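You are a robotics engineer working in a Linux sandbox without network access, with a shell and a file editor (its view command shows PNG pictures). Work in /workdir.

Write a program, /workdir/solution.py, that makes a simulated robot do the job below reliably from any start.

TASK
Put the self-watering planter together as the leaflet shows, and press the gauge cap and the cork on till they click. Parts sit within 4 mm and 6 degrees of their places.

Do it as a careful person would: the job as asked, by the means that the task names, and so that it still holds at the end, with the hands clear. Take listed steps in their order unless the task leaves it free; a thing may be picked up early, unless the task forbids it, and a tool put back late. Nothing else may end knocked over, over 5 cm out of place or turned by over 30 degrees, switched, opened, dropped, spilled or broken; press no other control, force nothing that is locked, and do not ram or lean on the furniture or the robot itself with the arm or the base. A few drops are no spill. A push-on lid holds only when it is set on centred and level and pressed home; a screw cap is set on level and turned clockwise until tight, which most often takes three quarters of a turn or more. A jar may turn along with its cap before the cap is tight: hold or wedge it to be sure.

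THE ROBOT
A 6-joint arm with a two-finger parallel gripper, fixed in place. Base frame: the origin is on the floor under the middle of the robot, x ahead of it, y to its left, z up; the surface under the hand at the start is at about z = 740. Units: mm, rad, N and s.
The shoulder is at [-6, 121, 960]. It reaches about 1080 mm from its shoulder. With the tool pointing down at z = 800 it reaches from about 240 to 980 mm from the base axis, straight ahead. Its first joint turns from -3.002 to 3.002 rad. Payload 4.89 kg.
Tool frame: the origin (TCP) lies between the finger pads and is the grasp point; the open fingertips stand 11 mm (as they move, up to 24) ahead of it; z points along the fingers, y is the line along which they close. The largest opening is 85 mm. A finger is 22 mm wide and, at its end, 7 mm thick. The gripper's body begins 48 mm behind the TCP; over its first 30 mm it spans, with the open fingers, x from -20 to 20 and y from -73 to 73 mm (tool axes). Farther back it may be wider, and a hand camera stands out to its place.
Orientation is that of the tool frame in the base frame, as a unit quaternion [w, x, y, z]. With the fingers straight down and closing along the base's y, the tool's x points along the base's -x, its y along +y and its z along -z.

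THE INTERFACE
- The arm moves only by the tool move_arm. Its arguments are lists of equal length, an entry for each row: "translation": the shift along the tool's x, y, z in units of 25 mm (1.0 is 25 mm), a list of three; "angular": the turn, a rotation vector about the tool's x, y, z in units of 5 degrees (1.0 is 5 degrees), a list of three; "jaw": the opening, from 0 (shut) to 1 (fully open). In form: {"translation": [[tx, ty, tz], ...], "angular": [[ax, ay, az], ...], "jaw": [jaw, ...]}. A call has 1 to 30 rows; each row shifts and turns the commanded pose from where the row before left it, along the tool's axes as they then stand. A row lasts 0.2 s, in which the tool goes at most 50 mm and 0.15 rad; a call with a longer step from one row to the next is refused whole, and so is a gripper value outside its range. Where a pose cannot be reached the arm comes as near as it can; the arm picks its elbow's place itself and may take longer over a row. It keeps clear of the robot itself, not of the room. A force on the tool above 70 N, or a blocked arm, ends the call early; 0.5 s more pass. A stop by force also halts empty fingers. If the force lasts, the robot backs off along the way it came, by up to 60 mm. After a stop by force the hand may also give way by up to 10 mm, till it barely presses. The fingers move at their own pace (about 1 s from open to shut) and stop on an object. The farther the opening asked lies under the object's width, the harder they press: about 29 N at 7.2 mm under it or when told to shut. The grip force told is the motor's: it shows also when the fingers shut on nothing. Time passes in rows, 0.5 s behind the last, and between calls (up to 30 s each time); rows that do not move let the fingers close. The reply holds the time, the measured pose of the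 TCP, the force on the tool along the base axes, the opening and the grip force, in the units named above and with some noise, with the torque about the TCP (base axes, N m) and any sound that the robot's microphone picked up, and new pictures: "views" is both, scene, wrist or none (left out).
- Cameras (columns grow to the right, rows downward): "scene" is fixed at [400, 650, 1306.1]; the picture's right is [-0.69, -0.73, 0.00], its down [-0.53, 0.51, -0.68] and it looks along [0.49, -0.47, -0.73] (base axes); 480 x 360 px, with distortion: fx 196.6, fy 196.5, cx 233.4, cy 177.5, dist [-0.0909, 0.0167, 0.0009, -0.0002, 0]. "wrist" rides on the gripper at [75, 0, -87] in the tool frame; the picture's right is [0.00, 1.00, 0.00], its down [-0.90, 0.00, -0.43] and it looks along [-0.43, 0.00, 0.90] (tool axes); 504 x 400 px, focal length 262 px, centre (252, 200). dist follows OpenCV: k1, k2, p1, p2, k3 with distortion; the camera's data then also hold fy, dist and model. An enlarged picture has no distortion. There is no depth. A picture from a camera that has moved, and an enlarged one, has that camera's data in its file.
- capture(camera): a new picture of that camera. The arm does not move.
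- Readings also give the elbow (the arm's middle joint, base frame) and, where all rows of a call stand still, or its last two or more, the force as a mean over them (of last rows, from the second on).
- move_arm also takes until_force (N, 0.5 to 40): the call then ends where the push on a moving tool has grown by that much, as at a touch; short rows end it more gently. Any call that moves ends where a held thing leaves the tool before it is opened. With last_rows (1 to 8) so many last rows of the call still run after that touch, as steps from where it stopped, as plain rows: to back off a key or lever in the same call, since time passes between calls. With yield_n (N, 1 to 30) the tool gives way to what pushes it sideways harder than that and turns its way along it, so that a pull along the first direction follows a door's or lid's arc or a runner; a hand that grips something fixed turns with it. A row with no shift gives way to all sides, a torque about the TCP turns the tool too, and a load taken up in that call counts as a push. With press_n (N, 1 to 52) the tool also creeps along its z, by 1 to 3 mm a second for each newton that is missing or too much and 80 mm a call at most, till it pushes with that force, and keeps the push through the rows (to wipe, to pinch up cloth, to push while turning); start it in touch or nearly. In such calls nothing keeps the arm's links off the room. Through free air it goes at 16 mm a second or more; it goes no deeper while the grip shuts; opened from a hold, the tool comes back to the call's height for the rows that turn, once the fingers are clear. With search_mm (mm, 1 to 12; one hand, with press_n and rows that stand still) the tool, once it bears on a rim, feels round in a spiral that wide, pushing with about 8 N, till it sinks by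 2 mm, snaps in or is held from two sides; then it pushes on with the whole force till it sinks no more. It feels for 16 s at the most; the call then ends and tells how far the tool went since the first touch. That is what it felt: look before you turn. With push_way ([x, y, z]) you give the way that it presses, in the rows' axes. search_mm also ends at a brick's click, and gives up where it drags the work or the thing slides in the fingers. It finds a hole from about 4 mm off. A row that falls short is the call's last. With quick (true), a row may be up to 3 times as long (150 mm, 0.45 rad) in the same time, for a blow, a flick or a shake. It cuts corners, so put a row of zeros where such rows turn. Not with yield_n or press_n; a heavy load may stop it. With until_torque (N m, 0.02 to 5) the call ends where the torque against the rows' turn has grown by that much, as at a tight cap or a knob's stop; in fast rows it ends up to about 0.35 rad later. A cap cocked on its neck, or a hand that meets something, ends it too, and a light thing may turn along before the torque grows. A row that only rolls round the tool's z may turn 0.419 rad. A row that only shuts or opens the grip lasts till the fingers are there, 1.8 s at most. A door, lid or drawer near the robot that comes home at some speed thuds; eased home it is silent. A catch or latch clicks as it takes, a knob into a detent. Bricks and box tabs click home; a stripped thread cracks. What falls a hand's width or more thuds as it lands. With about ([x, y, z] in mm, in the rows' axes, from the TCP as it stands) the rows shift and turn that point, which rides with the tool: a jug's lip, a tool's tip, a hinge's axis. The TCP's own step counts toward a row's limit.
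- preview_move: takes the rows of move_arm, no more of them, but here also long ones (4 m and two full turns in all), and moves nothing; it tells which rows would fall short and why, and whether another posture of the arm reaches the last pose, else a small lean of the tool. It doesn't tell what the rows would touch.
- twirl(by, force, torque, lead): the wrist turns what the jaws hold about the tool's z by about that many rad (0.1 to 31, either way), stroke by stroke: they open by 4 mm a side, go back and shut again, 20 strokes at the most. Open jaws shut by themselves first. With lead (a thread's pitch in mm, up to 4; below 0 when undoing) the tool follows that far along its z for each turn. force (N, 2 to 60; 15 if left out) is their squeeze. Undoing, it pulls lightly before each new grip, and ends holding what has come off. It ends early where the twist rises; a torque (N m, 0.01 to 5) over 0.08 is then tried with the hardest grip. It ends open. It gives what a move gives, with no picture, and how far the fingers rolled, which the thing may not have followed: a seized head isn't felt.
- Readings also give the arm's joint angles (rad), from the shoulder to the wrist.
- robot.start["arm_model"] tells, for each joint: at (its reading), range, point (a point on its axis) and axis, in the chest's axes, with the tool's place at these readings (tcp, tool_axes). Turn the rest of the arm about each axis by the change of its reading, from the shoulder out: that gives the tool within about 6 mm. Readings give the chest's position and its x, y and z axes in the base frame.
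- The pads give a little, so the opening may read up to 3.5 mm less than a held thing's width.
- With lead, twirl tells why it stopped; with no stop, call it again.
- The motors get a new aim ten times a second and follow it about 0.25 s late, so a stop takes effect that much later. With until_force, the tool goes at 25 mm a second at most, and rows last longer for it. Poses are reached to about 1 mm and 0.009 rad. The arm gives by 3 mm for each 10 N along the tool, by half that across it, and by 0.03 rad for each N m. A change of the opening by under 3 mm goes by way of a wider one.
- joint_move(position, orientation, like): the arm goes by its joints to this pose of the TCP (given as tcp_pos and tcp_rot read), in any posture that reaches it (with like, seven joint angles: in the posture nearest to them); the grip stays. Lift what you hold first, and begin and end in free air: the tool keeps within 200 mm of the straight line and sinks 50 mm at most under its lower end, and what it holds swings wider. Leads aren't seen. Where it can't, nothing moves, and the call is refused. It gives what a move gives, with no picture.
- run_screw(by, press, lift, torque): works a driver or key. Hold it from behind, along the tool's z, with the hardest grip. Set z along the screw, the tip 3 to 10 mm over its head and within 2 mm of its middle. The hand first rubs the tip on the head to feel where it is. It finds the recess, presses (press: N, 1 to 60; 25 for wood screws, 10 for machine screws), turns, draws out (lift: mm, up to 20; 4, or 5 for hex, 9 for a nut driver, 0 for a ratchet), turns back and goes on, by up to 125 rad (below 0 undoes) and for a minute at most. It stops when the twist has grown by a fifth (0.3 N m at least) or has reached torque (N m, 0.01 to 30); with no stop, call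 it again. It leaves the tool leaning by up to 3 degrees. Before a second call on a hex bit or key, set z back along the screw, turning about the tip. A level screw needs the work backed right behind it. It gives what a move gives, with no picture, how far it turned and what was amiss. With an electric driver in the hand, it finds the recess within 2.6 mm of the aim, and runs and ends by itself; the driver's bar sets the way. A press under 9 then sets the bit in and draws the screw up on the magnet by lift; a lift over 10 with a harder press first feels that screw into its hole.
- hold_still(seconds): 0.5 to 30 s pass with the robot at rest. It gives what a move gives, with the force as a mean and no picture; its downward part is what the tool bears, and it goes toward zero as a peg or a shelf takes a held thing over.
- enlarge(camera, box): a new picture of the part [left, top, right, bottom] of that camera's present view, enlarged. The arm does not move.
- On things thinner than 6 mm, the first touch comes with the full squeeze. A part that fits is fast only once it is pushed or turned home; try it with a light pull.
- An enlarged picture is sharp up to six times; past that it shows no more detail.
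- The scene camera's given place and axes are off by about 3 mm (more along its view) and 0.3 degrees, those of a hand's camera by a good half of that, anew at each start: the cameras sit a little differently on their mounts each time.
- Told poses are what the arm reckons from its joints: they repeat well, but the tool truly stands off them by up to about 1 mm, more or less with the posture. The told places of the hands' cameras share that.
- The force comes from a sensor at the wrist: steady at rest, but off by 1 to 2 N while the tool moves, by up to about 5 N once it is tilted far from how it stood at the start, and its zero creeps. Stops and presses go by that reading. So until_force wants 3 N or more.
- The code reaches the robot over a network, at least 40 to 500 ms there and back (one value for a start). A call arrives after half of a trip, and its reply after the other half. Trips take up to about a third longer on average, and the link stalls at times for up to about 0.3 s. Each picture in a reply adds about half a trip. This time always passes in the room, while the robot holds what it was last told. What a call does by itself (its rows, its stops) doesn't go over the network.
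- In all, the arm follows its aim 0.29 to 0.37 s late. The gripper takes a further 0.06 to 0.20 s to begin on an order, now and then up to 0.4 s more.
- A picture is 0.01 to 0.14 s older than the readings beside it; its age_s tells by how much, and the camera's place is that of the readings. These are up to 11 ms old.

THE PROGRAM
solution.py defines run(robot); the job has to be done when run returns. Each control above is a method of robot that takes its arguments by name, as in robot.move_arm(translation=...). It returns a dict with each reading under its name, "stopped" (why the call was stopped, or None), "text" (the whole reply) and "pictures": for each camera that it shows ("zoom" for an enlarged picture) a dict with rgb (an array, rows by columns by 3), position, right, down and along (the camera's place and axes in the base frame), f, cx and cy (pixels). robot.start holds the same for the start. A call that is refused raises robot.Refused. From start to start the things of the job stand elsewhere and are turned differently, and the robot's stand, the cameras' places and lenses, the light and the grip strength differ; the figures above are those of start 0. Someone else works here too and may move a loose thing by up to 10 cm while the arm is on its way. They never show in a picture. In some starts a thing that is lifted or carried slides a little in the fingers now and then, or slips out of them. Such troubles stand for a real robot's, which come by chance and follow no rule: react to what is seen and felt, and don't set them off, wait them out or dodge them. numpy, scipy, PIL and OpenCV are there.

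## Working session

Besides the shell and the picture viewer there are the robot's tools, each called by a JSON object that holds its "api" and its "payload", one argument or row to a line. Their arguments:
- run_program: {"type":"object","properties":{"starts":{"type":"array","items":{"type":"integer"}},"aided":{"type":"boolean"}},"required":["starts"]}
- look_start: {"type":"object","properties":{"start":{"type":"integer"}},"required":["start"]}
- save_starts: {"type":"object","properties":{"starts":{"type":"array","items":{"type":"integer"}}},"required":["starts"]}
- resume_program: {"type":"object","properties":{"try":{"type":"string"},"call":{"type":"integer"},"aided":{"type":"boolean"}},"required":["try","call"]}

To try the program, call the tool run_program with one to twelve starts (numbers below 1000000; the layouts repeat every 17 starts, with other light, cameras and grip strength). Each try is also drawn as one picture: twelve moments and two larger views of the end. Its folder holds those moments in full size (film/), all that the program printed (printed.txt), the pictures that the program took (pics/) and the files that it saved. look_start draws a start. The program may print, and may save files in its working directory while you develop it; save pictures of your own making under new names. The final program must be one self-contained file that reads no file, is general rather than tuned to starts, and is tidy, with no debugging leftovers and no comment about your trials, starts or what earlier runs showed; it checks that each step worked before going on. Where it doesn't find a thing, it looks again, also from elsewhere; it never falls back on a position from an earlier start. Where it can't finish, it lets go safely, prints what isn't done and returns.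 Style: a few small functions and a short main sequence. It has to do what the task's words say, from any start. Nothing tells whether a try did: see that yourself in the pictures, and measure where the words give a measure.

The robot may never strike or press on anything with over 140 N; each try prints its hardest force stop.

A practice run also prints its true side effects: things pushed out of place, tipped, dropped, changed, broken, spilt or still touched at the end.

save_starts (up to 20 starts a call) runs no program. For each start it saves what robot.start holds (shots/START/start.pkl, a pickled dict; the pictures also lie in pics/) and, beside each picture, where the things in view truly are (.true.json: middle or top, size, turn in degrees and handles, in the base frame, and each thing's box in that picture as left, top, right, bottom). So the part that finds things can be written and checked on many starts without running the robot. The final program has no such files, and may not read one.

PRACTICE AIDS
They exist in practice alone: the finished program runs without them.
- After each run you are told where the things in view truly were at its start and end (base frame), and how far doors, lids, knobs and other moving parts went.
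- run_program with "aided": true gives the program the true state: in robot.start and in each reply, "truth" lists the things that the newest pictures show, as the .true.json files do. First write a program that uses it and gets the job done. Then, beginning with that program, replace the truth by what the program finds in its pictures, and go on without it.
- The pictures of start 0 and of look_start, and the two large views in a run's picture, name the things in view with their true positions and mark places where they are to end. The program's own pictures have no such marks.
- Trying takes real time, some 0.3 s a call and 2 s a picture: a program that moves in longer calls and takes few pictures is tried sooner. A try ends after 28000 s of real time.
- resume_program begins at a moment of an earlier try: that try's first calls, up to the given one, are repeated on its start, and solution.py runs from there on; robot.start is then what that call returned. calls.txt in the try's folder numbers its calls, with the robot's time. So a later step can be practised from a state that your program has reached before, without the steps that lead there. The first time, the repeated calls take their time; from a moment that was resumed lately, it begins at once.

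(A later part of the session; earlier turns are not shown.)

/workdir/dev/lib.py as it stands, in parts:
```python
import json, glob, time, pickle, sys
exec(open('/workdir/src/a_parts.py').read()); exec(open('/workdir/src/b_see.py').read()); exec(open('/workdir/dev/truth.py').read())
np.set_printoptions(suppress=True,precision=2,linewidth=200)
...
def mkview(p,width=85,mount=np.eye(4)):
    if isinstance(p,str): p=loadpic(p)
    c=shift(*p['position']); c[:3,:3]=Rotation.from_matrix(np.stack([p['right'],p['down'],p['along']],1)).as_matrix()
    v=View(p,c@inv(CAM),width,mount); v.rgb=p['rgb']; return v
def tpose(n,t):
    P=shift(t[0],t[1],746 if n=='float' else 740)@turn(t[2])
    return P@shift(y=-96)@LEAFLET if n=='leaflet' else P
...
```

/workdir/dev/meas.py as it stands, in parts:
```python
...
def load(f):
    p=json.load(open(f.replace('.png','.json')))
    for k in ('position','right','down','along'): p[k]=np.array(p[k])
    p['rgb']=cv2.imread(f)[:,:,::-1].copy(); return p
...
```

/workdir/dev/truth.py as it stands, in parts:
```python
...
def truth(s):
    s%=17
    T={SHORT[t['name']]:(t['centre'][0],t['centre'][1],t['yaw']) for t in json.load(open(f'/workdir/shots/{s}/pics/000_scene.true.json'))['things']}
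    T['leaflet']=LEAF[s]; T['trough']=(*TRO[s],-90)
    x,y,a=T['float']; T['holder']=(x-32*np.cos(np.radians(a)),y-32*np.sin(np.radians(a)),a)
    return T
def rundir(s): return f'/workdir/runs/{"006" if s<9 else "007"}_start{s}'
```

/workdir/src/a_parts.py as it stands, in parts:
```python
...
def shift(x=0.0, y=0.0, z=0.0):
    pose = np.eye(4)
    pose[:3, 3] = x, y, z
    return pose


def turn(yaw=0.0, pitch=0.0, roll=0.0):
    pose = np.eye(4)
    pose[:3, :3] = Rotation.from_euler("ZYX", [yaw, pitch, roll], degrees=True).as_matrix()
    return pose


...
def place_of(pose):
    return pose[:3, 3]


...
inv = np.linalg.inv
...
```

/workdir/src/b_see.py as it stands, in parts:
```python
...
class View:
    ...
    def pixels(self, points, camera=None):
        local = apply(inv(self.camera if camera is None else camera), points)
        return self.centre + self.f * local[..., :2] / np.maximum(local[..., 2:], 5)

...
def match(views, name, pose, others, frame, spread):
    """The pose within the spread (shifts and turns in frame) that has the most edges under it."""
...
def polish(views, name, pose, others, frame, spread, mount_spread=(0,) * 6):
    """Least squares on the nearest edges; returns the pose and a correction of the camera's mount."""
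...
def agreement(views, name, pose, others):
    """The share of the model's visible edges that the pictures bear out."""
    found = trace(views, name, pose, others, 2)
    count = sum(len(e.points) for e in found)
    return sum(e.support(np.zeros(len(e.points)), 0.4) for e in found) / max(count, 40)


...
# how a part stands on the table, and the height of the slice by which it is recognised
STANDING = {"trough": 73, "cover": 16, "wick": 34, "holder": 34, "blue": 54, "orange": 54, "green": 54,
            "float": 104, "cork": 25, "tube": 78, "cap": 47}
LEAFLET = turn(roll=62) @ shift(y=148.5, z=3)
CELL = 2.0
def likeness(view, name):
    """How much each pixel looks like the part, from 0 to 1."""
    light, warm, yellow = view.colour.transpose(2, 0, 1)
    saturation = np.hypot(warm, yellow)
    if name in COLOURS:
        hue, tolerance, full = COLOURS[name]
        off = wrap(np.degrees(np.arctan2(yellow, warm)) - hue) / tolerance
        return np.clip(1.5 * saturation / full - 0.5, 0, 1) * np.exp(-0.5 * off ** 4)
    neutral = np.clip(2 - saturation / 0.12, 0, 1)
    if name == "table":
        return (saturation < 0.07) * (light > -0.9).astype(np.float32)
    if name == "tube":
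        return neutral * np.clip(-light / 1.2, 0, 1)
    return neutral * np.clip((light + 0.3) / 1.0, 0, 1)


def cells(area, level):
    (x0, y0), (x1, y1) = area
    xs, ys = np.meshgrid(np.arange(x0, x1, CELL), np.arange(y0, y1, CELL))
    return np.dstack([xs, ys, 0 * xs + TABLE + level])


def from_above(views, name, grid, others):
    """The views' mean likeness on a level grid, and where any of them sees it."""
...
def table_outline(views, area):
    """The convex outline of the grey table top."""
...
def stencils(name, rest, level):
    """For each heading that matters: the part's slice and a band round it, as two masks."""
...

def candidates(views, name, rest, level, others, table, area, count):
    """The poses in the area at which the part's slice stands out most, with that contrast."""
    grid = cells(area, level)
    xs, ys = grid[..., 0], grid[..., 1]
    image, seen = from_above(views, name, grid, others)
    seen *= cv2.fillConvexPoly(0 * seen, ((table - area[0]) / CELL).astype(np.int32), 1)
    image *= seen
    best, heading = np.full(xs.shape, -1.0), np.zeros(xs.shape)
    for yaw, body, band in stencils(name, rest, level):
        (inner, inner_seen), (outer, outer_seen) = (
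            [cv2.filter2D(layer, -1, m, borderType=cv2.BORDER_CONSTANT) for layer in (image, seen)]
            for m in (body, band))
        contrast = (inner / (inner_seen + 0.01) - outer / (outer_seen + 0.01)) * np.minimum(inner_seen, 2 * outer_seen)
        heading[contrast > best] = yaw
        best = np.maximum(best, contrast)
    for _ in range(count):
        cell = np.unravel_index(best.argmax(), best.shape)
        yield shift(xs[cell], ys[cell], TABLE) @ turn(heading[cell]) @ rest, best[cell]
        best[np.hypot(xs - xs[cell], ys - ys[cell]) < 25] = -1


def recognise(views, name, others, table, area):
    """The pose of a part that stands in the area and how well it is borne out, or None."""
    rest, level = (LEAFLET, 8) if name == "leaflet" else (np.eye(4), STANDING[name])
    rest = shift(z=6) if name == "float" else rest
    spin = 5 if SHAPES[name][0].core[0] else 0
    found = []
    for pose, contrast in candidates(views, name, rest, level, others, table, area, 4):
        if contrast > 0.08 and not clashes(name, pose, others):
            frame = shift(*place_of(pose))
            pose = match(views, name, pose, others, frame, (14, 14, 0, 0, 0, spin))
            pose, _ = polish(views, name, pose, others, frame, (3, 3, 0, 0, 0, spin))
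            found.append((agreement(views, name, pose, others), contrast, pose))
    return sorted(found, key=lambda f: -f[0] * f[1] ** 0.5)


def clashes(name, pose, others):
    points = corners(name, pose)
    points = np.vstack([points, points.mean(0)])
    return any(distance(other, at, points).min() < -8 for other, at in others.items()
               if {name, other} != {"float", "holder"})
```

View /tmp/m.png

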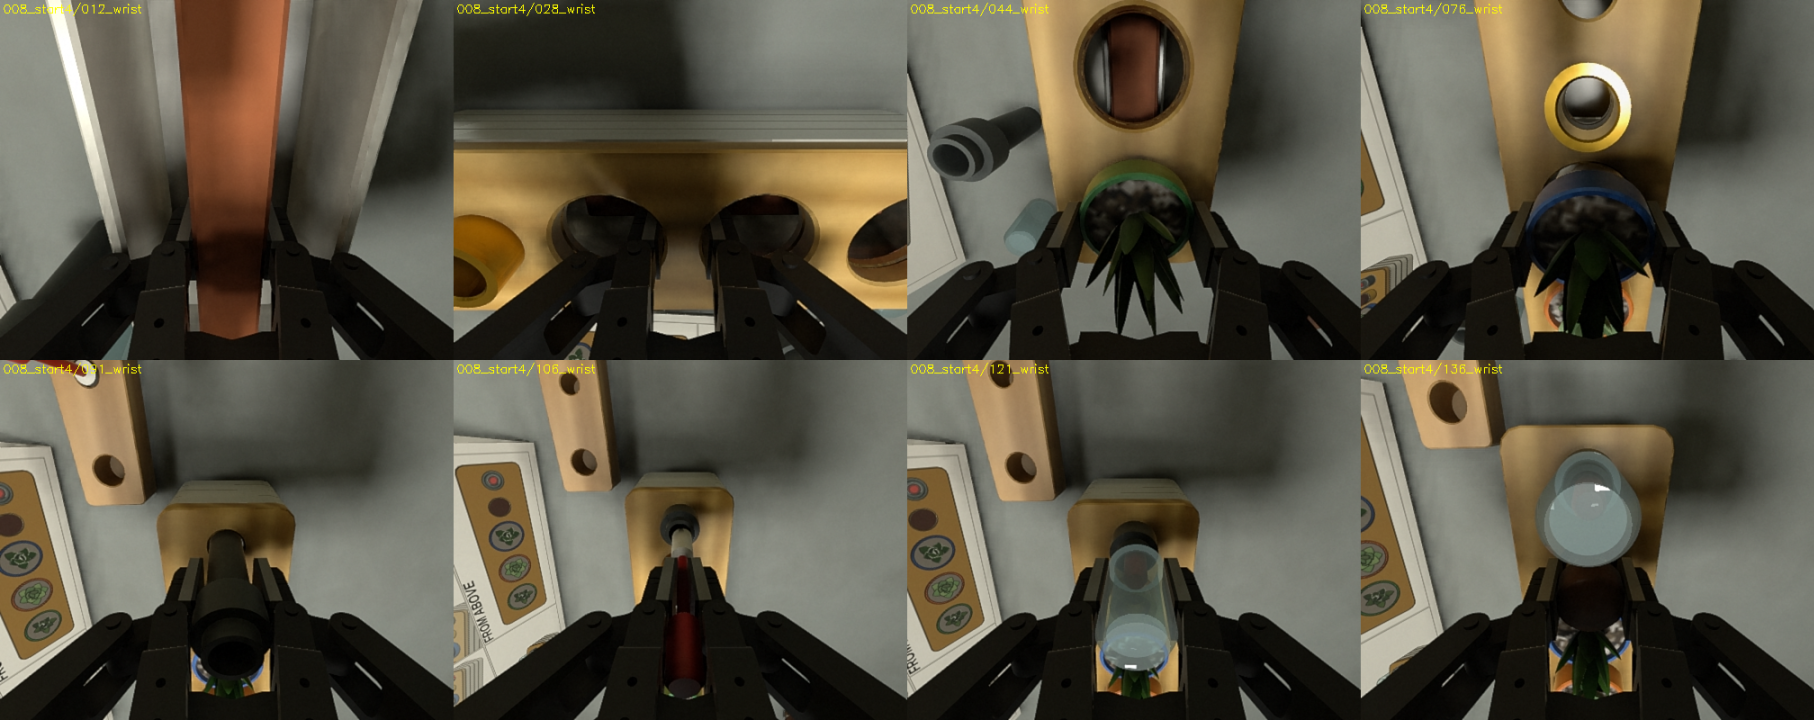

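```bash
cd /workdir; cat > /tmp/e.py <<'EOF'
exec(open('/workdir/dev/lib.py').read())
import itertools
for s in map(int,sys.argv[2:]):
    T=truth(s); n=sys.argv[1]
    views=[mkview(f) for f in sorted(glob.glob(rundir(s)+'/pics/*wrist.png'))[1:5]]
    area=np.array(((230,-400),(1150,850))); table=table_outline(views,area)
    names=['trough','leaflet','cover','wick','holder','blue','orange','green','float','cork','tube','cap']
    scene={k:tpose(k,T[k]) for k in names[:names.index(n)]}
    rest, level = (LEAFLET, 8) if n == "leaflet" else (np.eye(4), STANDING[n])
    tp=tpose(n,T[n]); spin=5 if n=='leaflet' else 0
    out=[]
    for pose,c in candidates(views,n,rest,level,scene,table,area,10):
        e0=(inv(tp)@pose)[:2,3]
        if clashes(n,pose,scene): out.append('clash'); continue
        frame=shift(*place_of(pose))
        pose = match(views, n, pose, scene, frame, (14, 14, 0, 0, 0, spin))
        pose, _ = polish(views, n, pose, scene, frame, (3, 3, 0, 0, 0, spin))
        e=np.linalg.norm(pose[:2,3]-tp[:2,3])
        out.append('(%d,%d)%s%d c%d a%d'%(*e0,'*' if e<8 else ' e',e,c*100,100*agreement(views,n,pose,scene)))
    print(s,' | '.join(out),flush=True)
EOF
export OMP_NUM_THREADS=1; python3 /tmp/e.py leaflet 0 1 2 3 4 5 6 7 8 > /tmp/o1 & python3 /tmp/e.py leaflet 9 10 11 12 13 14 15 16 > /tmp/o2; wait; cat /tmp/o1 /tmp/o2 | cut -c1-230; python3 /tmp/e.py tube 3 9
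```

```text
0 (-15,40) e91 c36 a47 | (67,41) e114 c36 a43 | (-41,39) e97 c36 a46 | (93,41) e130 c35 a46 | (11,40) e91 c34 a46 | (41,41) e96 c33 a49 | (-4,1)*4 c32 a76 | (119,41) e138 c31 a44 | (21,1) e12 c31 a74 | (-67,39) e111 c30 a41
1 (-1,1)*2 c38 a85 | (24,1) e13 c36 a74 | (-27,1) e17 c35 a74 | (50,1) e51 c33 a59 | (-53,1) e51 c32 a65 | (76,1) e76 c31 a52 | (-79,1) e75 c30 a66 | (102,1) e83 c29 a52 | (424,35) e436 c27 a53 | (398,35) e411 c27 a54
2 (2,-57) e137 c30 a45 | (64,-58) e147 c29 a38 | (38,-58) e143 c29 a38 | (-23,-57) e138 c28 a43 | (90,-59) e159 c27 a35 | (84,29) e100 c27 a27 | (110,30) e142 c26 a28 | (-49,-57) e148 c26 a27 | (1,31) e59 c26 a40 | (116,-59) e172 
3 (-10,0)*3 c26 a88 | (15,1) e10 c26 a71 | (42,1) e33 c25 a62 | (-39,-54) e123 c24 a41 | (69,1) e65 c24 a52 | (121,-57) e179 c24 a38 | (-56,0) e70 c24 a67 | (-82,0) e81 c23 a65 | (148,-57) e194 c23 a35 | (308,82) e343 c22 a45
4 (-6,-58) e140 c28 a42 | (29,-59) e141 c27 a43 | (-29,0) e11 c26 a70 | (59,-59) e147 c26 a43 | (85,-59) e164 c25 a38 | (-59,1) e67 c25 a59 | (-187,110) e301 c24 a49 | (112,-60) e187 c24 a33 | (-85,0) e95 c24 a55 | (294,130) e404 
5 (0,0)*2 c32 a84 | (-32,41) e92 c30 a35 | (-26,1) e40 c30 a76 | (25,0) e15 c29 a76 | (-6,41) e83 c29 a38 | (-52,1) e68 c28 a71 | (45,-56) e146 c28 a46 | (65,40) e108 c28 a31 | (71,-56) e150 c28 a45 | (19,41) e86 c27 a39
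6 (-160,70) e201 c32 a41 | (-164,82) e238 c30 a35 | (-167,94) e263 c29 a35 | (-157,57) e192 c28 a41 | (-171,105) e281 c27 a41 | (-153,46) e180 c27 a34 | (-23,-131) e283 c27 a30 | (-149,34) e165 c26 a37 | (-49,-132) e286 c25 a33 | 
7 (5,0)*1 c31 a76 | (41,0) e52 c30 a61 | (-20,0)*5 c29 a67 | (67,1) e79 c29 a58 | (-46,0) e33 c27 a58 | (93,1) e107 c27 a57 | (0,30) e63 c26 a42 | (88,31) e124 c26 a23 | (114,31) e139 c25 a28 | (134,55) e189 c25 a41
8 (-4,2)*5 c28 a77 | (22,2)*5 c26 a77 | (-30,2) e19 c25 a67 | (62,33) e94 c24 a29 | (48,2) e49 c24 a56 | (88,32) e116 c23 a28 | (-56,2) e67 c23 a61 | (-23,32) e59 c22 a39 | (114,32) e142 c22 a25 | (74,2) e63 c22 a55
9 (49,-57) e150 c33 a40 | (0,-56) e126 c32 a39 | (75,-57) e149 c30 a41 | (-26,-56) e127 c30 a39 | (-52,-55) e140 c28 a38 | (101,-58) e161 c27 a40 | (-71,3) e65 c27 a60 | (28,2) e16 c27 a67 | (127,-58) e163 c26 a39 | (157,-59) e209
10 (-2,40) e81 c30 a41 | (80,42) e115 c30 a31 | (38,41) e95 c29 a37 | (106,42) e141 c29 a34 | (142,43) e154 c27 a31 | (-28,39) e85 c26 a39 | (-54,38) e89 c24 a28 | (220,45) e237 c24 a36 | (246,45) e273 c24 a36 | (-1,-52) e119 c23 
11 (-2,1)*4 c31 a77 | (23,1) e20 c29 a61 | (-28,1) e38 c29 a66 | (49,1) e50 c28 a53 | (-54,1) e55 c26 a65 | (75,1) e74 c26 a53 | (-80,1) e90 c24 a57 | (101,1) e106 c24 a46 | (61,35) e99 c22 a28 | (-106,1) e110 c22 a59
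12 (-7,-56) e134 c31 a48 | (-35,41) e88 c29 a39 | (-33,-56) e139 c29 a49 | (18,-57) e134 c29 a46 | (44,-57) e140 c29 a47 | (81,40) e124 c28 a37 | (-9,41) e83 c28 a40 | (70,-58) e151 c28 a44 | (54,39) e97 c28 a36 | (107,40) e125 c2
13 (403,46) e408 c36 a49 | (377,45) e373 c36 a48 | (352,44) e355 c35 a46 | (429,46) e435 c33 a47 | (455,47) e456 c30 a46 | (326,44) e332 c28 a41 | (481,47) e500 c28 a43 | (300,43) e302 c26 a36 | (507,48) e527 c25 a45 | (-6,-56) e1
14 (-7,2)*5 c37 a73 | (19,1) e12 c34 a64 | (-33,1) e22 c34 a63 | (45,2) e46 c32 a54 | (-61,1) e77 c31 a63 | (71,1) e76 c30 a50 | (-87,1) e98 c29 a58 | (102,-55) e170 c28 a48 | (138,-55) e185 c28 a48 | (-113,1) e122 c27 a54
15 (49,4) e60 c28 a53 | (121,4) e111 c28 a54 | (5,3) e8 c28 a76 | (75,4) e68 c28 a55 | (309,21) e302 c27 a38 | (283,22) e272 c27 a38 | (152,5) e159 c26 a48 | (258,22) e247 c26 a35 | (-26,3) e20 c25 a62 | (335,20) e332 c25 a37
16 (5,3)*5 c37 a76 | (-20,3) e8 c35 a69 | (31,3) e13 c35 a63 | (57,3) e69 c34 a51 | (-46,3) e31 c33 a55 | (83,3) e81 c31 a54 | (-72,3) e69 c30 a53 | (109,3) e112 c29 a57 | (-98,3) e109 c27 a52 | (-2,35) e63 c26 a38
3 (23,-15) e31 c59 a29 | (-16,-63) e80 c34 a29 | (-16,4) e17 c34 a25 | (56,-540) e533 c33 a35 | (33,-171) e184 c24 a23 | (97,-506) e522 c17 a21 | (7,-564) e569 c15 a29 | (43,227) e241 c15 a15 | (-430,-62) e438 c15 a27 | (17,-499) e507 c15 a29
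9 (1,-3)*3 c36 a51 | (-4,-28)*3 c31 a54 | (-322,671) e747 c28 a19 | (-348,651) e750 c25 a25 | (-415,598) e739 c20 a21 | (-209,-334) e383 c20 a35 | (-545,497) e740 c19 a23 | (57,-480) e498 c18 a18 | (-45,-76) e96 c18 a31 | (-382,624) e745 c18 a28
```

```bash
cd /workdir; cat > /tmp/f.py <<'EOF'
exec(open('/workdir/dev/lib.py').read())
ims=[]
for s in (3,9):
    T=truth(s); tp=tpose('tube',T['tube'])
    for f in sorted(glob.glob(rundir(s)+'/pics/*wrist.png'))[1:5]:
        v=mkview(f); u,w=v.pixels(place_of(tp)+[0,0,48])
        im=cv2.getRectSubPix(v.rgb[:,:,::-1].copy(),(110,110),(float(u),float(w)))
        ims.append(cv2.resize(np.clip((im/255.)**.7*255,0,255).astype(np.uint8),None,fx=3,fy=3,interpolation=cv2.INTER_CUBIC))
cv2.imwrite('/tmp/m.png',np.vstack([np.hstack(ims[:4]),np.hstack(ims[4:])]))
for s in range(17):
    T=truth(s); print(s,[(n,int(np.hypot(T[n][0]-60,T[n][1])),T[n][:3]) for n in T if np.hypot(T[n][0]-60,T[n][1])>880 and n not in('leaflet','holder')])
EOF
python3 /tmp/f.py
```

```text
0 [('cap', 893, (860.0, 397.0, -57.0)), ('cork', 953, (827.0, 567.0, -174.0))]
1 [('cork', 888, (710.0, 606.0, -68.0))]
2 [('wick', 934, (803.0, 567.0, -24.0))]
3 [('cap', 998, (792.0, 679.0, 44.0))]
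4 []
5 [('tube', 897, (883.0, 357.0, 168.0)), ('cork', 914, (814.0, 517.0, 86.0))]
6 []
7 [('wick', 950, (796.0, 602.0, 35.0))]
8 []
9 [('wick', 923, (719.0, 647.0, -87.0))]
10 [('cork', 895, (863.0, 397.0, -78.0))]
11 [('cork', 927, (827.0, 521.0, -157.0))]
12 [('cap', 952, (859.0, 519.0, -33.0))]
13 [('cork', 925, (810.0, 542.0, -112.0))]
14 [('float', 945, (1005.0, 4.0, -85.0))]
15 [('cap', 883, (668.0, 641.0, 75.0))]
16 [('wick', 919, (707.0, 653.0, -23.0))]
```

View /tmp/m.png

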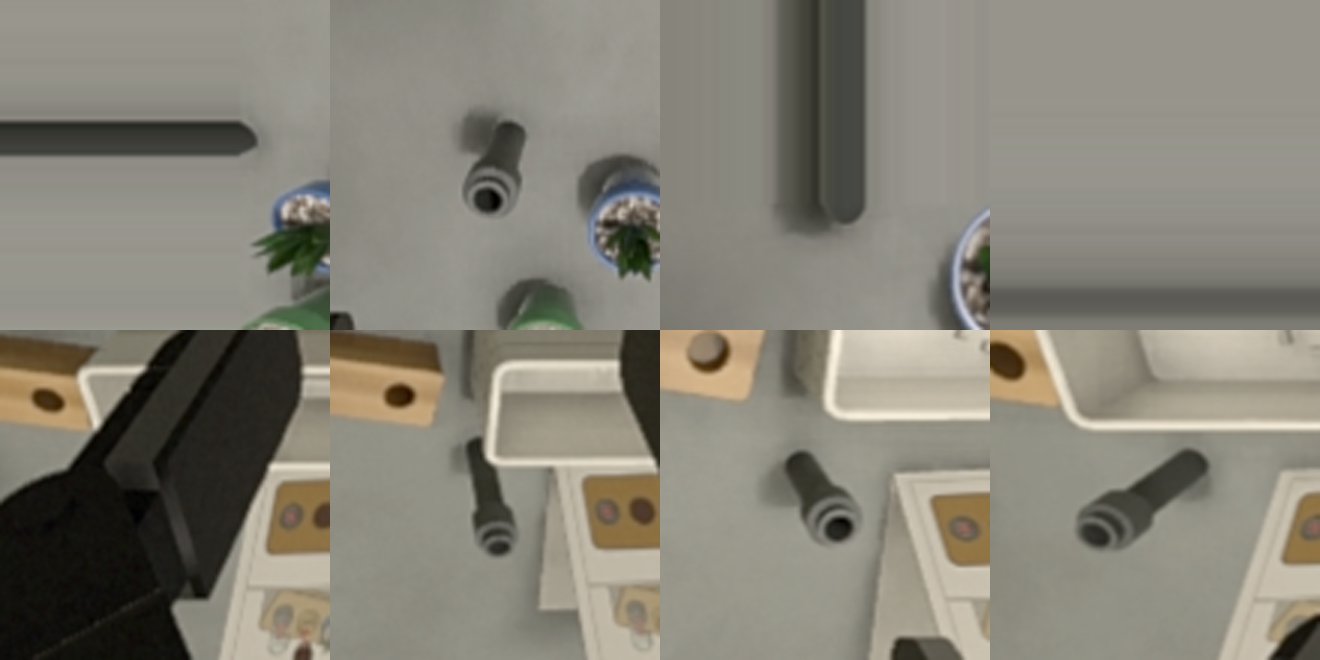

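```bash
cd /workdir; python3 - <<'EOF'
s=open('src/b_see.py').read()
s=s.replace('''    return neutral * np.clip((light + 0.3) / 1.0, 0, 1)
''','''    return neutral * np.clip(light / 0.4 if name == "leaflet" else light + 0.3, 0, 1)
''')
s=s.replace('"tube": 78','"tube": 45')
open('src/b_see.py','w').write(s)
EOF
export OMP_NUM_THREADS=1; python3 /tmp/e.py leaflet 0 1 2 3 4 5 6 7 8 > /tmp/o1 & python3 /tmp/e.py leaflet 9 10 11 12 13 14 15 16 > /tmp/o2; wait; cat /tmp/o1 /tmp/o2 | cut -c1-130; python3 /tmp/e.py tube 0 1 2 3 4 5 6 7 8 > /tmp/o1 & python3 /tmp/e.py tube 9 10 11 12 13 14 15 16 > /tmp/o2; wait; cat /tmp/o1 /tmp/o2 | cut -c1-110
```

```text
0 (1,1)*4 c69 a77 | (27,1) e19 c64 a68 | (-24,1) e21 c63 a74 | (53,1) e65 c61 a57 | (-53,0) e68 c60 a63 | (79,2) e76 c58 a53 | (-7
1 (2,1)*2 c66 a85 | (28,1) e13 c63 a73 | (-23,1)*6 c60 a81 | (54,1) e51 c59 a60 | (80,1) e65 c56 a54 | (-49,1) e51 c56 a65 | (106,
2 (0,1)*1 c46 a76 | (-26,1) e33 c44 a60 | (25,0) e8 c43 a63 | (51,0) e63 c42 a51 | (77,0) e85 c42 a47 | (126,31) e139 c42 a32 | (-
3 (-2,0)*3 c59 a88 | (24,1) e10 c56 a71 | (50,1) e47 c54 a57 | (-29,0) e40 c53 a63 | (77,1) e75 c52 a52 | (-56,0) e70 c51 a67 | (1
4 (-1,0)*0 c56 a79 | (-27,0) e10 c53 a69 | (26,0) e8 c50 a64 | (-53,0) e45 c50 a57 | (52,0) e49 c47 a54 | (-79,1) e88 c46 a54 | (7
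5 (1,0)*2 c62 a84 | (-24,1) e17 c58 a81 | (27,0) e15 c56 a75 | (-50,1) e68 c55 a71 | (53,0) e68 c52 a56 | (-76,1) e79 c51 a68 | (7
6 (4,0)*3 c46 a75 | (32,0) e13 c45 a61 | (61,1) e51 c44 a50 | (90,1) e97 c43 a48 | (-159,68) e198 c42 a43 | (120,1) e112 c41 a51 |
7 (3,0)*1 c60 a76 | (-22,0)*5 c57 a67 | (29,0) e12 c56 a65 | (-48,0) e33 c54 a58 | (55,0) e52 c53 a62 | (81,1) e77 c50 a57 | (-74,
8 (-2,2) e8 c34 a75 | (37,38) e89 c34 a39 | (51,27) e85 c33 a38 | (24,2)*5 c32 a74 | (60,33) e94 c31 a29 | (17,54) e117 c31 a35 | 
9 (2,2)*5 c59 a84 | (-23,2)*5 c57 a71 | (28,2) e16 c55 a67 | (-49,2) e49 c55 a57 | (54,1) e54 c53 a54 | (-75,3) e73 c52 a59 | (80,
10 (3,2)*6 c47 a60 | (29,2) e11 c45 a57 | (55,3) e50 c44 a44 | (-2,40) e81 c43 a41 | (81,3) e96 c42 a43 | (78,42) e115 c42 a36 | (
11 (0,1)*4 c47 a77 | (25,1) e30 c43 a59 | (-26,1) e22 c42 a70 | (51,1) e49 c42 a53 | (77,1) e74 c40 a54 | (103,1) e116 c39 a43 | (
12 (1,0)*1 c61 a88 | (-24,0) e18 c58 a83 | (-50,1) e42 c55 a80 | (27,0) e12 c54 a80 | (-76,0) e68 c52 a74 | (52,0) e62 c51 a62 | (
13 (-4,2)*2 c37 a81 | (-30,2) e21 c35 a75 | (21,0) e11 c34 a73 | (-56,2) e45 c33 a69 | (-82,2) e82 c32 a67 | (404,45) e409 c31 a49
14 (1,1)*5 c72 a73 | (-27,1) e30 c66 a60 | (27,2) e31 c66 a56 | (-53,1) e70 c63 a63 | (53,1) e54 c62 a50 | (-79,1) e95 c58 a62 | (
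15 (5,3) e8 c57 a76 | (31,3) e30 c55 a53 | (57,4) e50 c53 a52 | (-20,2) e10 c51 a72 | (83,4) e75 c50 a52 | (119,4) e111 c50 a55 | 
16 (3,3)*5 c61 a76 | (29,3) e13 c56 a63 | (-22,3) e8 c55 a68 | (55,3) e50 c53 a53 | (-48,3) e50 c50 a56 | (81,3) e91 c50 a51 | (10
0 (5,27) e29 c32 a29 | (37,113) e104 c26 a43 | (0,-3)*1 c24 a58 | (152,4) e164 c23 a29 | (209,-342) e393 c22 a
1 (-11,1)*1 c42 a57 | (270,28) e255 c27 a42 | (112,-210) e244 c24 a29 | (97,-285) e281 c23 a35 | (95,-874) e85
2 (0,18)*2 c50 a44 | (-4,-27) e13 c48 a31 | (189,-72) e208 c24 a32 | (173,101) e204 c22 a26 | (650,395) e764 c
3 (10,-8)*2 c53 a55 | (-16,15) e17 c34 a26 | (-25,-66) e72 c26 a33 | (53,-548) e535 c24 a35 | (28,-173) e185 c
4 (2,-2)*3 c41 a54 | (392,315) e486 c33 a39 | (349,-171) e401 c28 a23 | (313,202) e362 c20 a27 | (216,150) e24
5 (-1,0)*3 c44 a50 | (245,447) e495 c30 a43 | (23,-2)*2 c30 a45 | (-28,3) e14 c24 a40 | (499,-44) e508 c24 a29
6 (21,24) e30 c35 a21 | (-438,-703) e821 c34 a36 | (-443,-763) e887 c34 a34 | (-442,-738) e853 c31 a33 | (-447
7 (-18,-4)*3 c49 a43 | (10,6)*1 c46 a50 | (504,-568) e762 c24 a21 | (563,-900) e1062 c23 a15 | (599,-831) e101
8 (0,0)*2 c34 a59 | (-238,-387) e439 c32 a39 | (-46,-257) e263 c22 a26 | (-356,-47) e349 c22 a35 | (342,-221) 
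9 (2,-5)*3 c43 a51 | (13,23) e18 c28 a24 | (-194,-337) e386 c27 a32 | (-215,-323) e383 c20 a36 | (-7,-28) e20 
10 (11,-2)*1 c39 a52 | (-6,15)*2 c24 a54 | (-42,-806) e788 c22 a17 | (-217,-466) e516 c21 a26 | (-252,-477) e5
11 (-633,148) e669 c41 a32 | (-376,19) e387 c34 a33 | (-7,0)*0 c33 a55 | (-598,172) e627 c30 a64 | (-253,-70) 
12 (2,-8)*0 c40 a53 | (-61,182) e194 c25 a31 | (-17,144) e159 c25 a31 | (130,170) e213 c19 a35 | (72,91) e127 
13 (1,4)*2 c38 a51 | (-550,-53) e537 c22 a40 | (5,-24) e20 c18 a36 | (152,173) e217 c18 a31 | (-2,29) e21 c17 
14 (0,0)*1 c44 a62 | (-30,-9) e26 c34 a29 | (379,156) e401 c27 a42 | (24,8) e21 c25 a31 | (373,-514) e636 c24 
15 (-6,3)*4 c35 a57 | (458,-89) e479 c28 a34 | (-135,435) e456 c25 a28 | (-111,442) e456 c23 a30 | (157,-118) 
16 (-1,0)*1 c31 a63 | (-26,-8)*5 c24 a47 | (-263,218) e339 c22 a33 | (269,21) e266 c22 a27 | (339,-10) e327 c2
```

```bash
cd /workdir; python3 - <<'EOF'
s=open('src/b_see.py').read()
a=s.index('def candidates'); b=s.index('def recognise')
s=s[:a]+'''def contrasts(views, name, rest, level, others, table, area):
    """For each heading: a map of how much the part's slice at that level stands out."""
    image, seen = from_above(views, name, cells(area, level), others)
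    seen *= cv2.fillConvexPoly(0 * seen, ((table - area[0]) / CELL).astype(np.int32), 1)
    for yaw, *masks in stencils(name, rest, level):
        (inner, inner_seen), (outer, outer_seen) = (
            [cv2.filter2D(layer, -1, m, borderType=cv2.BORDER_CONSTANT) for layer in (image * seen, seen)]
            for m in masks)
        yield yaw, (inner / (inner_seen + 0.01) - outer / (outer_seen + 0.01)) * np.minimum(inner_seen, 2 * outer_seen)


def candidates(views, name, rest, levels, others, table, area, count):
    """The poses in the area at which the part stands out most, with that contrast."""
    xs, ys, _ = cells(area, 0).transpose(2, 0, 1)
    best, heading = np.full(xs.shape, -1.0), np.zeros(xs.shape)
    for slices in zip(*(contrasts(views, name, rest, level, others, table, area) for level in levels)):
        contrast = np.mean([layer for _, layer in slices], axis=0)
        heading[contrast > best] = slices[0][0]
        best = np.maximum(best, contrast)
    for _ in range(count):
        cell = np.unravel_index(best.argmax(), best.shape)
        yield shift(xs[cell], ys[cell], TABLE) @ turn(heading[cell]) @ rest, best[cell]
        best[np.hypot(xs - xs[cell], ys - ys[cell]) < 25] = -1


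'''+s[b:]
s=s.replace('''STANDING = {"trough": 73, "cover": 16, "wick": 34, "holder": 34, "blue": 54, "orange": 54, "green": 54,
            "float": 104, "cork": 25, "tube": 45, "cap": 47}''','''STANDING = {"trough": [73], "cover": [16], "wick": [34], "holder": [34], "blue": [54], "orange": [54], "green": [54],
            "float": [104], "cork": [25], "tube": [5, 30, 55, 78], "cap": [10, 47]}''')
s=s.replace('(LEAFLET, 8)','(LEAFLET, [8])')
s=s.replace('np.clip(-light / 1.2, 0, 1)','np.clip(-light - 0.2, 0, 1)')
open('src/b_see.py','w').write(s)
EOF
sed -i 's/(LEAFLET, 8)/(LEAFLET, [8])/' /tmp/e.py
export OMP_NUM_THREADS=1; for n in tube cap; do python3 /tmp/e.py $n 0 1 2 3 4 5 6 7 8 > /tmp/o1 & python3 /tmp/e.py $n 9 10 11 12 13 14 15 16 > /tmp/o2; wait; cat /tmp/o1 /tmp/o2 | cut -c1-100; done
```

```text
0 (0,0)*1 c30 a58 | (41,109) e104 c20 a48 | (157,5) e163 c16 a30 | (8,24) e20 c16 a29 | (175,-420) e
1 (-11,1)*1 c36 a57 | (268,28) e256 c20 a45 | (-3,-511) e504 c17 a32 | (13,-2)*1 c15 a56 | (-31,-380
2 (-2,1)*3 c42 a44 | (-1,26) e24 c25 a28 | (-4,-24) e13 c23 a30 | (187,-73) e202 c18 a30 | (168,105)
3 (1,-3)*2 c39 a54 | (-15,14) e17 c18 a26 | (28,-173) e185 c17 a29 | (21,-19) e30 c14 a26 | (-26,-61
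4 (2,-2)*3 c47 a54 | (52,-130) e121 c14 a32 | (388,320) e487 c14 a44 | (345,-173) e372 c12 a29 | (31
5 (-1,0)*3 c44 a50 | (235,453) e495 c19 a45 | (50,324) e317 c18 a31 | (23,-2)*2 c15 a45 | (187,449) 
6 (0,3)*1 c30 a67 | (18,22) e25 c25 a24 | (-437,-704) e821 c21 a36 | (-443,-763) e887 c19 a34 | (-44
7 (5,5)*1 c41 a49 | (-18,-4)*3 c26 a43 | (504,-579) e757 c15 a22 | (-58,77) e99 c15 a48 | (508,-606)
8 (0,0)*2 c41 a59 | (-241,-384) e446 c31 a39 | (-35,0) e56 c14 a35 | (-356,-47) e349 c13 a35 | (-391
9 (2,-5)*3 c44 a51 | (-197,-334) e374 c19 a49 | (-7,-28) e20 c15 a28 | (-418,248) e477 c13 a24 | (-2
10 (11,-2)*1 c28 a52 | (-7,13)*1 c22 a53 | (-219,-466) e516 c14 a26 | (-195,-457) e487 c11 a22 | (-2
11 (-3,1)*0 c38 a57 | (-256,-67) e253 c23 a47 | (-377,20) e385 c17 a34 | (-630,153) e650 c13 a40 | (
12 (1,-10)*1 c34 a54 | (-19,145) e162 c20 a35 | (75,91) e127 c20 a32 | (281,452) e528 c13 a28 | (-9,
13 (2,3)*2 c45 a51 | (-552,-54) e539 c16 a41 | (-1,27)*3 c14 a48 | (153,169) e217 c11 a30 | (4,160) 
14 (0,0)*1 c43 a62 | (377,154) e395 c20 a43 | (24,8) e21 c19 a31 | (-25,-6) e23 c16 a29 | (190,195) 
15 (-4,2)*4 c34 a56 | (14,-13)*4 c21 a58 | (-121,438) e455 c19 a29 | (-97,445) e457 c17 a28 | (-70,4
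16 (-1,0)*1 c42 a63 | (-205,80) e220 c17 a34 | (90,25) e93 c16 a29 | (-280,154) e310 c16 a31 | (271,
0 (0,2)*0 c46 a61 | (23,-34) e40 c6 a30 | (-13,-19) e26 c5 a39 | (318,-407) e504 c5 a20 | (-22,33) e
1 (-2,1)*1 c58 a54 | clash | (-142,130) e171 c5 a47 | (-98,104) e150 c5 a22 | clash | (17,17) e27 c3
2 (0,-2)*1 c55 a46 | (251,-161) e311 c8 a34 | (30,-21) e27 c7 a21 | (-19,12) e24 c5 a18 | (-285,419)
3 (0,0)*1 c61 a55 | (-24,-8) e25 c32 a29 | (23,6) e34 c23 a22 | (-577,-316) e665 c4 a20 | (271,-63) 
4 (-1,0)*2 c52 a51 | (-1,-524) e511 c8 a20 | (-27,-4) e28 c6 a22 | clash | (23,3) e39 c2 a19 | (22,3
5 (0,-1)*1 c61 a42 | (0,23) e26 c6 a19 | (-501,162) e527 c4 a28 | (207,-514) e539 c3 a7 | (-36,39) e
6 (2,1)*1 c60 a50 | (-5,-22) e26 c6 a20 | (21,-49) e72 c3 a40 | (544,-36) e565 c1 a17 | clash | (565
7 (0,-2)*1 c64 a54 | clash | (33,-54) e65 c0 a9 | (527,419) e671 c0 a26 | (492,382) e624 c0 a7 | (50
8 (0,1)*1 c52 a54 | (21,13) e35 c9 a23 | (355,386) e535 c8 a39 | (-26,-4) e41 c3 a25 | clash | (47,9
9 (-2,-2)*3 c60 a50 | (-429,-383) e568 c6 a19 | (-50,-5) e29 c3 a21 | (-20,15) e30 c2 a20 | (-387,-3
10 (0,0)*2 c61 a49 | (8,-23)*2 c7 a45 | (637,277) e695 c5 a26 | (46,-15) e45 c5 a10 | clash | (659,3
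11 (1,-1)*1 c51 a52 | (424,-55) e432 c6 a30 | (39,10) e26 c4 a31 | clash | (409,-34) e426 c3 a24 | (
12 (-2,-5)*3 c51 a61 | (-18,-25) e27 c16 a33 | (13,14) e23 c10 a36 | (141,-410) e450 c7 a32 | (138,-
13 (0,2)*2 c44 a49 | (-649,-31) e661 c6 a56 | clash | (13,-20) e18 c3 a27 | (-16,21) e27 c2 a25 | (-
14 (2,-1)*0 c52 a53 | (-623,-170) e647 c5 a28 | (-15,16) e26 c3 a22 | clash | (-55,13) e68 c2 a37 | 
15 (2,-3)*4 c55 a50 | (-23,-2) e9 c9 a25 | (43,-2) e53 c2 a8 | clash | (-616,-177) e654 c2 a23 | cla
16 (0,1)*1 c54 a51 | (-326,-53) e333 c6 a19 | (-446,-238) e525 c6 a24 | (-392,-280) e483 c4 a18 | (-
```

```bash
cd /workdir; python3 - <<'EOF'
import pickle,numpy as np
for s in range(17):
    st=pickle.load(open(f'shots/{s}/start.pkl','rb')); p=st['pictures']['wrist']
    print(s,[k for k in p if k not in('rgb','position','right','down','along','cx','cy','f')],p['f'],p['cx'],p['cy'],p['rgb'].shape,st['tcp_pos'],st['tcp_rot'],st['chest position'])
EOF
cat > dev/build.py <<'EOF'
import glob, sys
text = "\n\n\n".join(open(f).read().strip("\n") for f in sorted(glob.glob("/workdir/src/*.py"))) + "\n"
for extra in sys.argv[1:]:
    text += "\n\n" + open(f"/workdir/dev/{extra}.py").read()
compile(text, "solution.py", "exec")
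open("/workdir/solution.py", "w").write(text)
print(len(text.splitlines()), "lines")
EOF
```

```text
0 ['age_s'] 261.9 252.0 200.0 (400, 504, 3) [332.9, 300.5, 1054.3] [0.0, 0.0, 1.0, 0.0] [0.1, 0.1, 960.1]
1 ['age_s'] 261.9 252.0 200.0 (400, 504, 3) [569.7, 136.2, 1093.3] [0.0, 0.0, 1.0, 0.0] [-0.0, -0.5, 960.1]
2 ['age_s'] 261.9 252.0 200.0 (400, 504, 3) [559.2, -37.0, 1083.3] [0.0, 0.0, 1.0, 0.0] [-0.1, -0.0, 960.0]
3 ['age_s'] 261.9 252.0 200.0 (400, 504, 3) [480.0, -47.2, 1027.5] [0.0, -0.001, 1.0, 0.0] [-0.1, 0.1, 959.9]
4 ['age_s'] 261.9 252.0 200.0 (400, 504, 3) [399.8, 382.7, 1042.7] [0.0, 0.0, 1.0, 0.0] [-0.0, -0.0, 960.0]
5 ['age_s'] 261.9 252.0 200.0 (400, 504, 3) [491.0, 273.1, 1005.2] [0.0, 0.0, 1.0, 0.0] [-0.0, 0.0, 960.0]
6 ['age_s'] 261.9 252.0 200.0 (400, 504, 3) [557.6, -308.5, 1064.2] [0.001, 0.0, 1.0, -0.001] [-0.1, 0.2, 960.0]
7 ['age_s'] 261.9 252.0 200.0 (400, 504, 3) [344.0, 448.5, 1002.5] [0.0, -0.001, 1.0, 0.0] [0.0, -0.1, 960.1]
8 ['age_s'] 261.9 252.0 200.0 (400, 504, 3) [495.9, 229.3, 1046.6] [0.0, 0.0, 1.0, 0.0] [0.1, 0.1, 960.0]
9 ['age_s'] 261.9 252.0 200.0 (400, 504, 3) [278.5, 398.4, 1039.0] [0.002, 0.0, 1.0, -0.001] [-0.0, 0.1, 960.0]
10 ['age_s'] 261.9 252.0 200.0 (400, 504, 3) [288.1, 361.5, 1056.0] [0.001, -0.003, 1.0, 0.001] [-0.1, -0.0, 960.1]
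11 ['age_s'] 261.9 252.0 200.0 (400, 504, 3) [501.1, 281.3, 1018.8] [0.0, 0.0, 1.0, 0.0] [0.1, 0.0, 959.9]
12 ['age_s'] 261.9 252.0 200.0 (400, 504, 3) [298.4, 357.2, 1082.1] [0.0, 0.0, 1.0, -0.001] [-0.1, 0.0, 960.1]
13 ['age_s'] 261.9 252.0 200.0 (400, 504, 3) [328.4, 546.3, 1068.4] [0.0, 0.0, 1.0, 0.0] [0.1, -0.0, 960.1]
14 ['age_s'] 261.9 252.0 200.0 (400, 504, 3) [560.1, 13.6, 1071.5] [0.0, 0.0, 1.0, 0.0] [-0.2, -0.1, 960.1]
15 ['age_s'] 261.9 252.0 200.0 (400, 504, 3) [484.5, -81.5, 1052.5] [0.0, -0.001, 1.0, 0.0] [-0.0, -0.0, 960.1]
16 ['age_s'] 261.9 252.0 200.0 (400, 504, 3) [496.5, -65.7, 1015.0] [0.0, 0.0, 1.0, 0.0] [-0.2, 0.1, 960.0]
```

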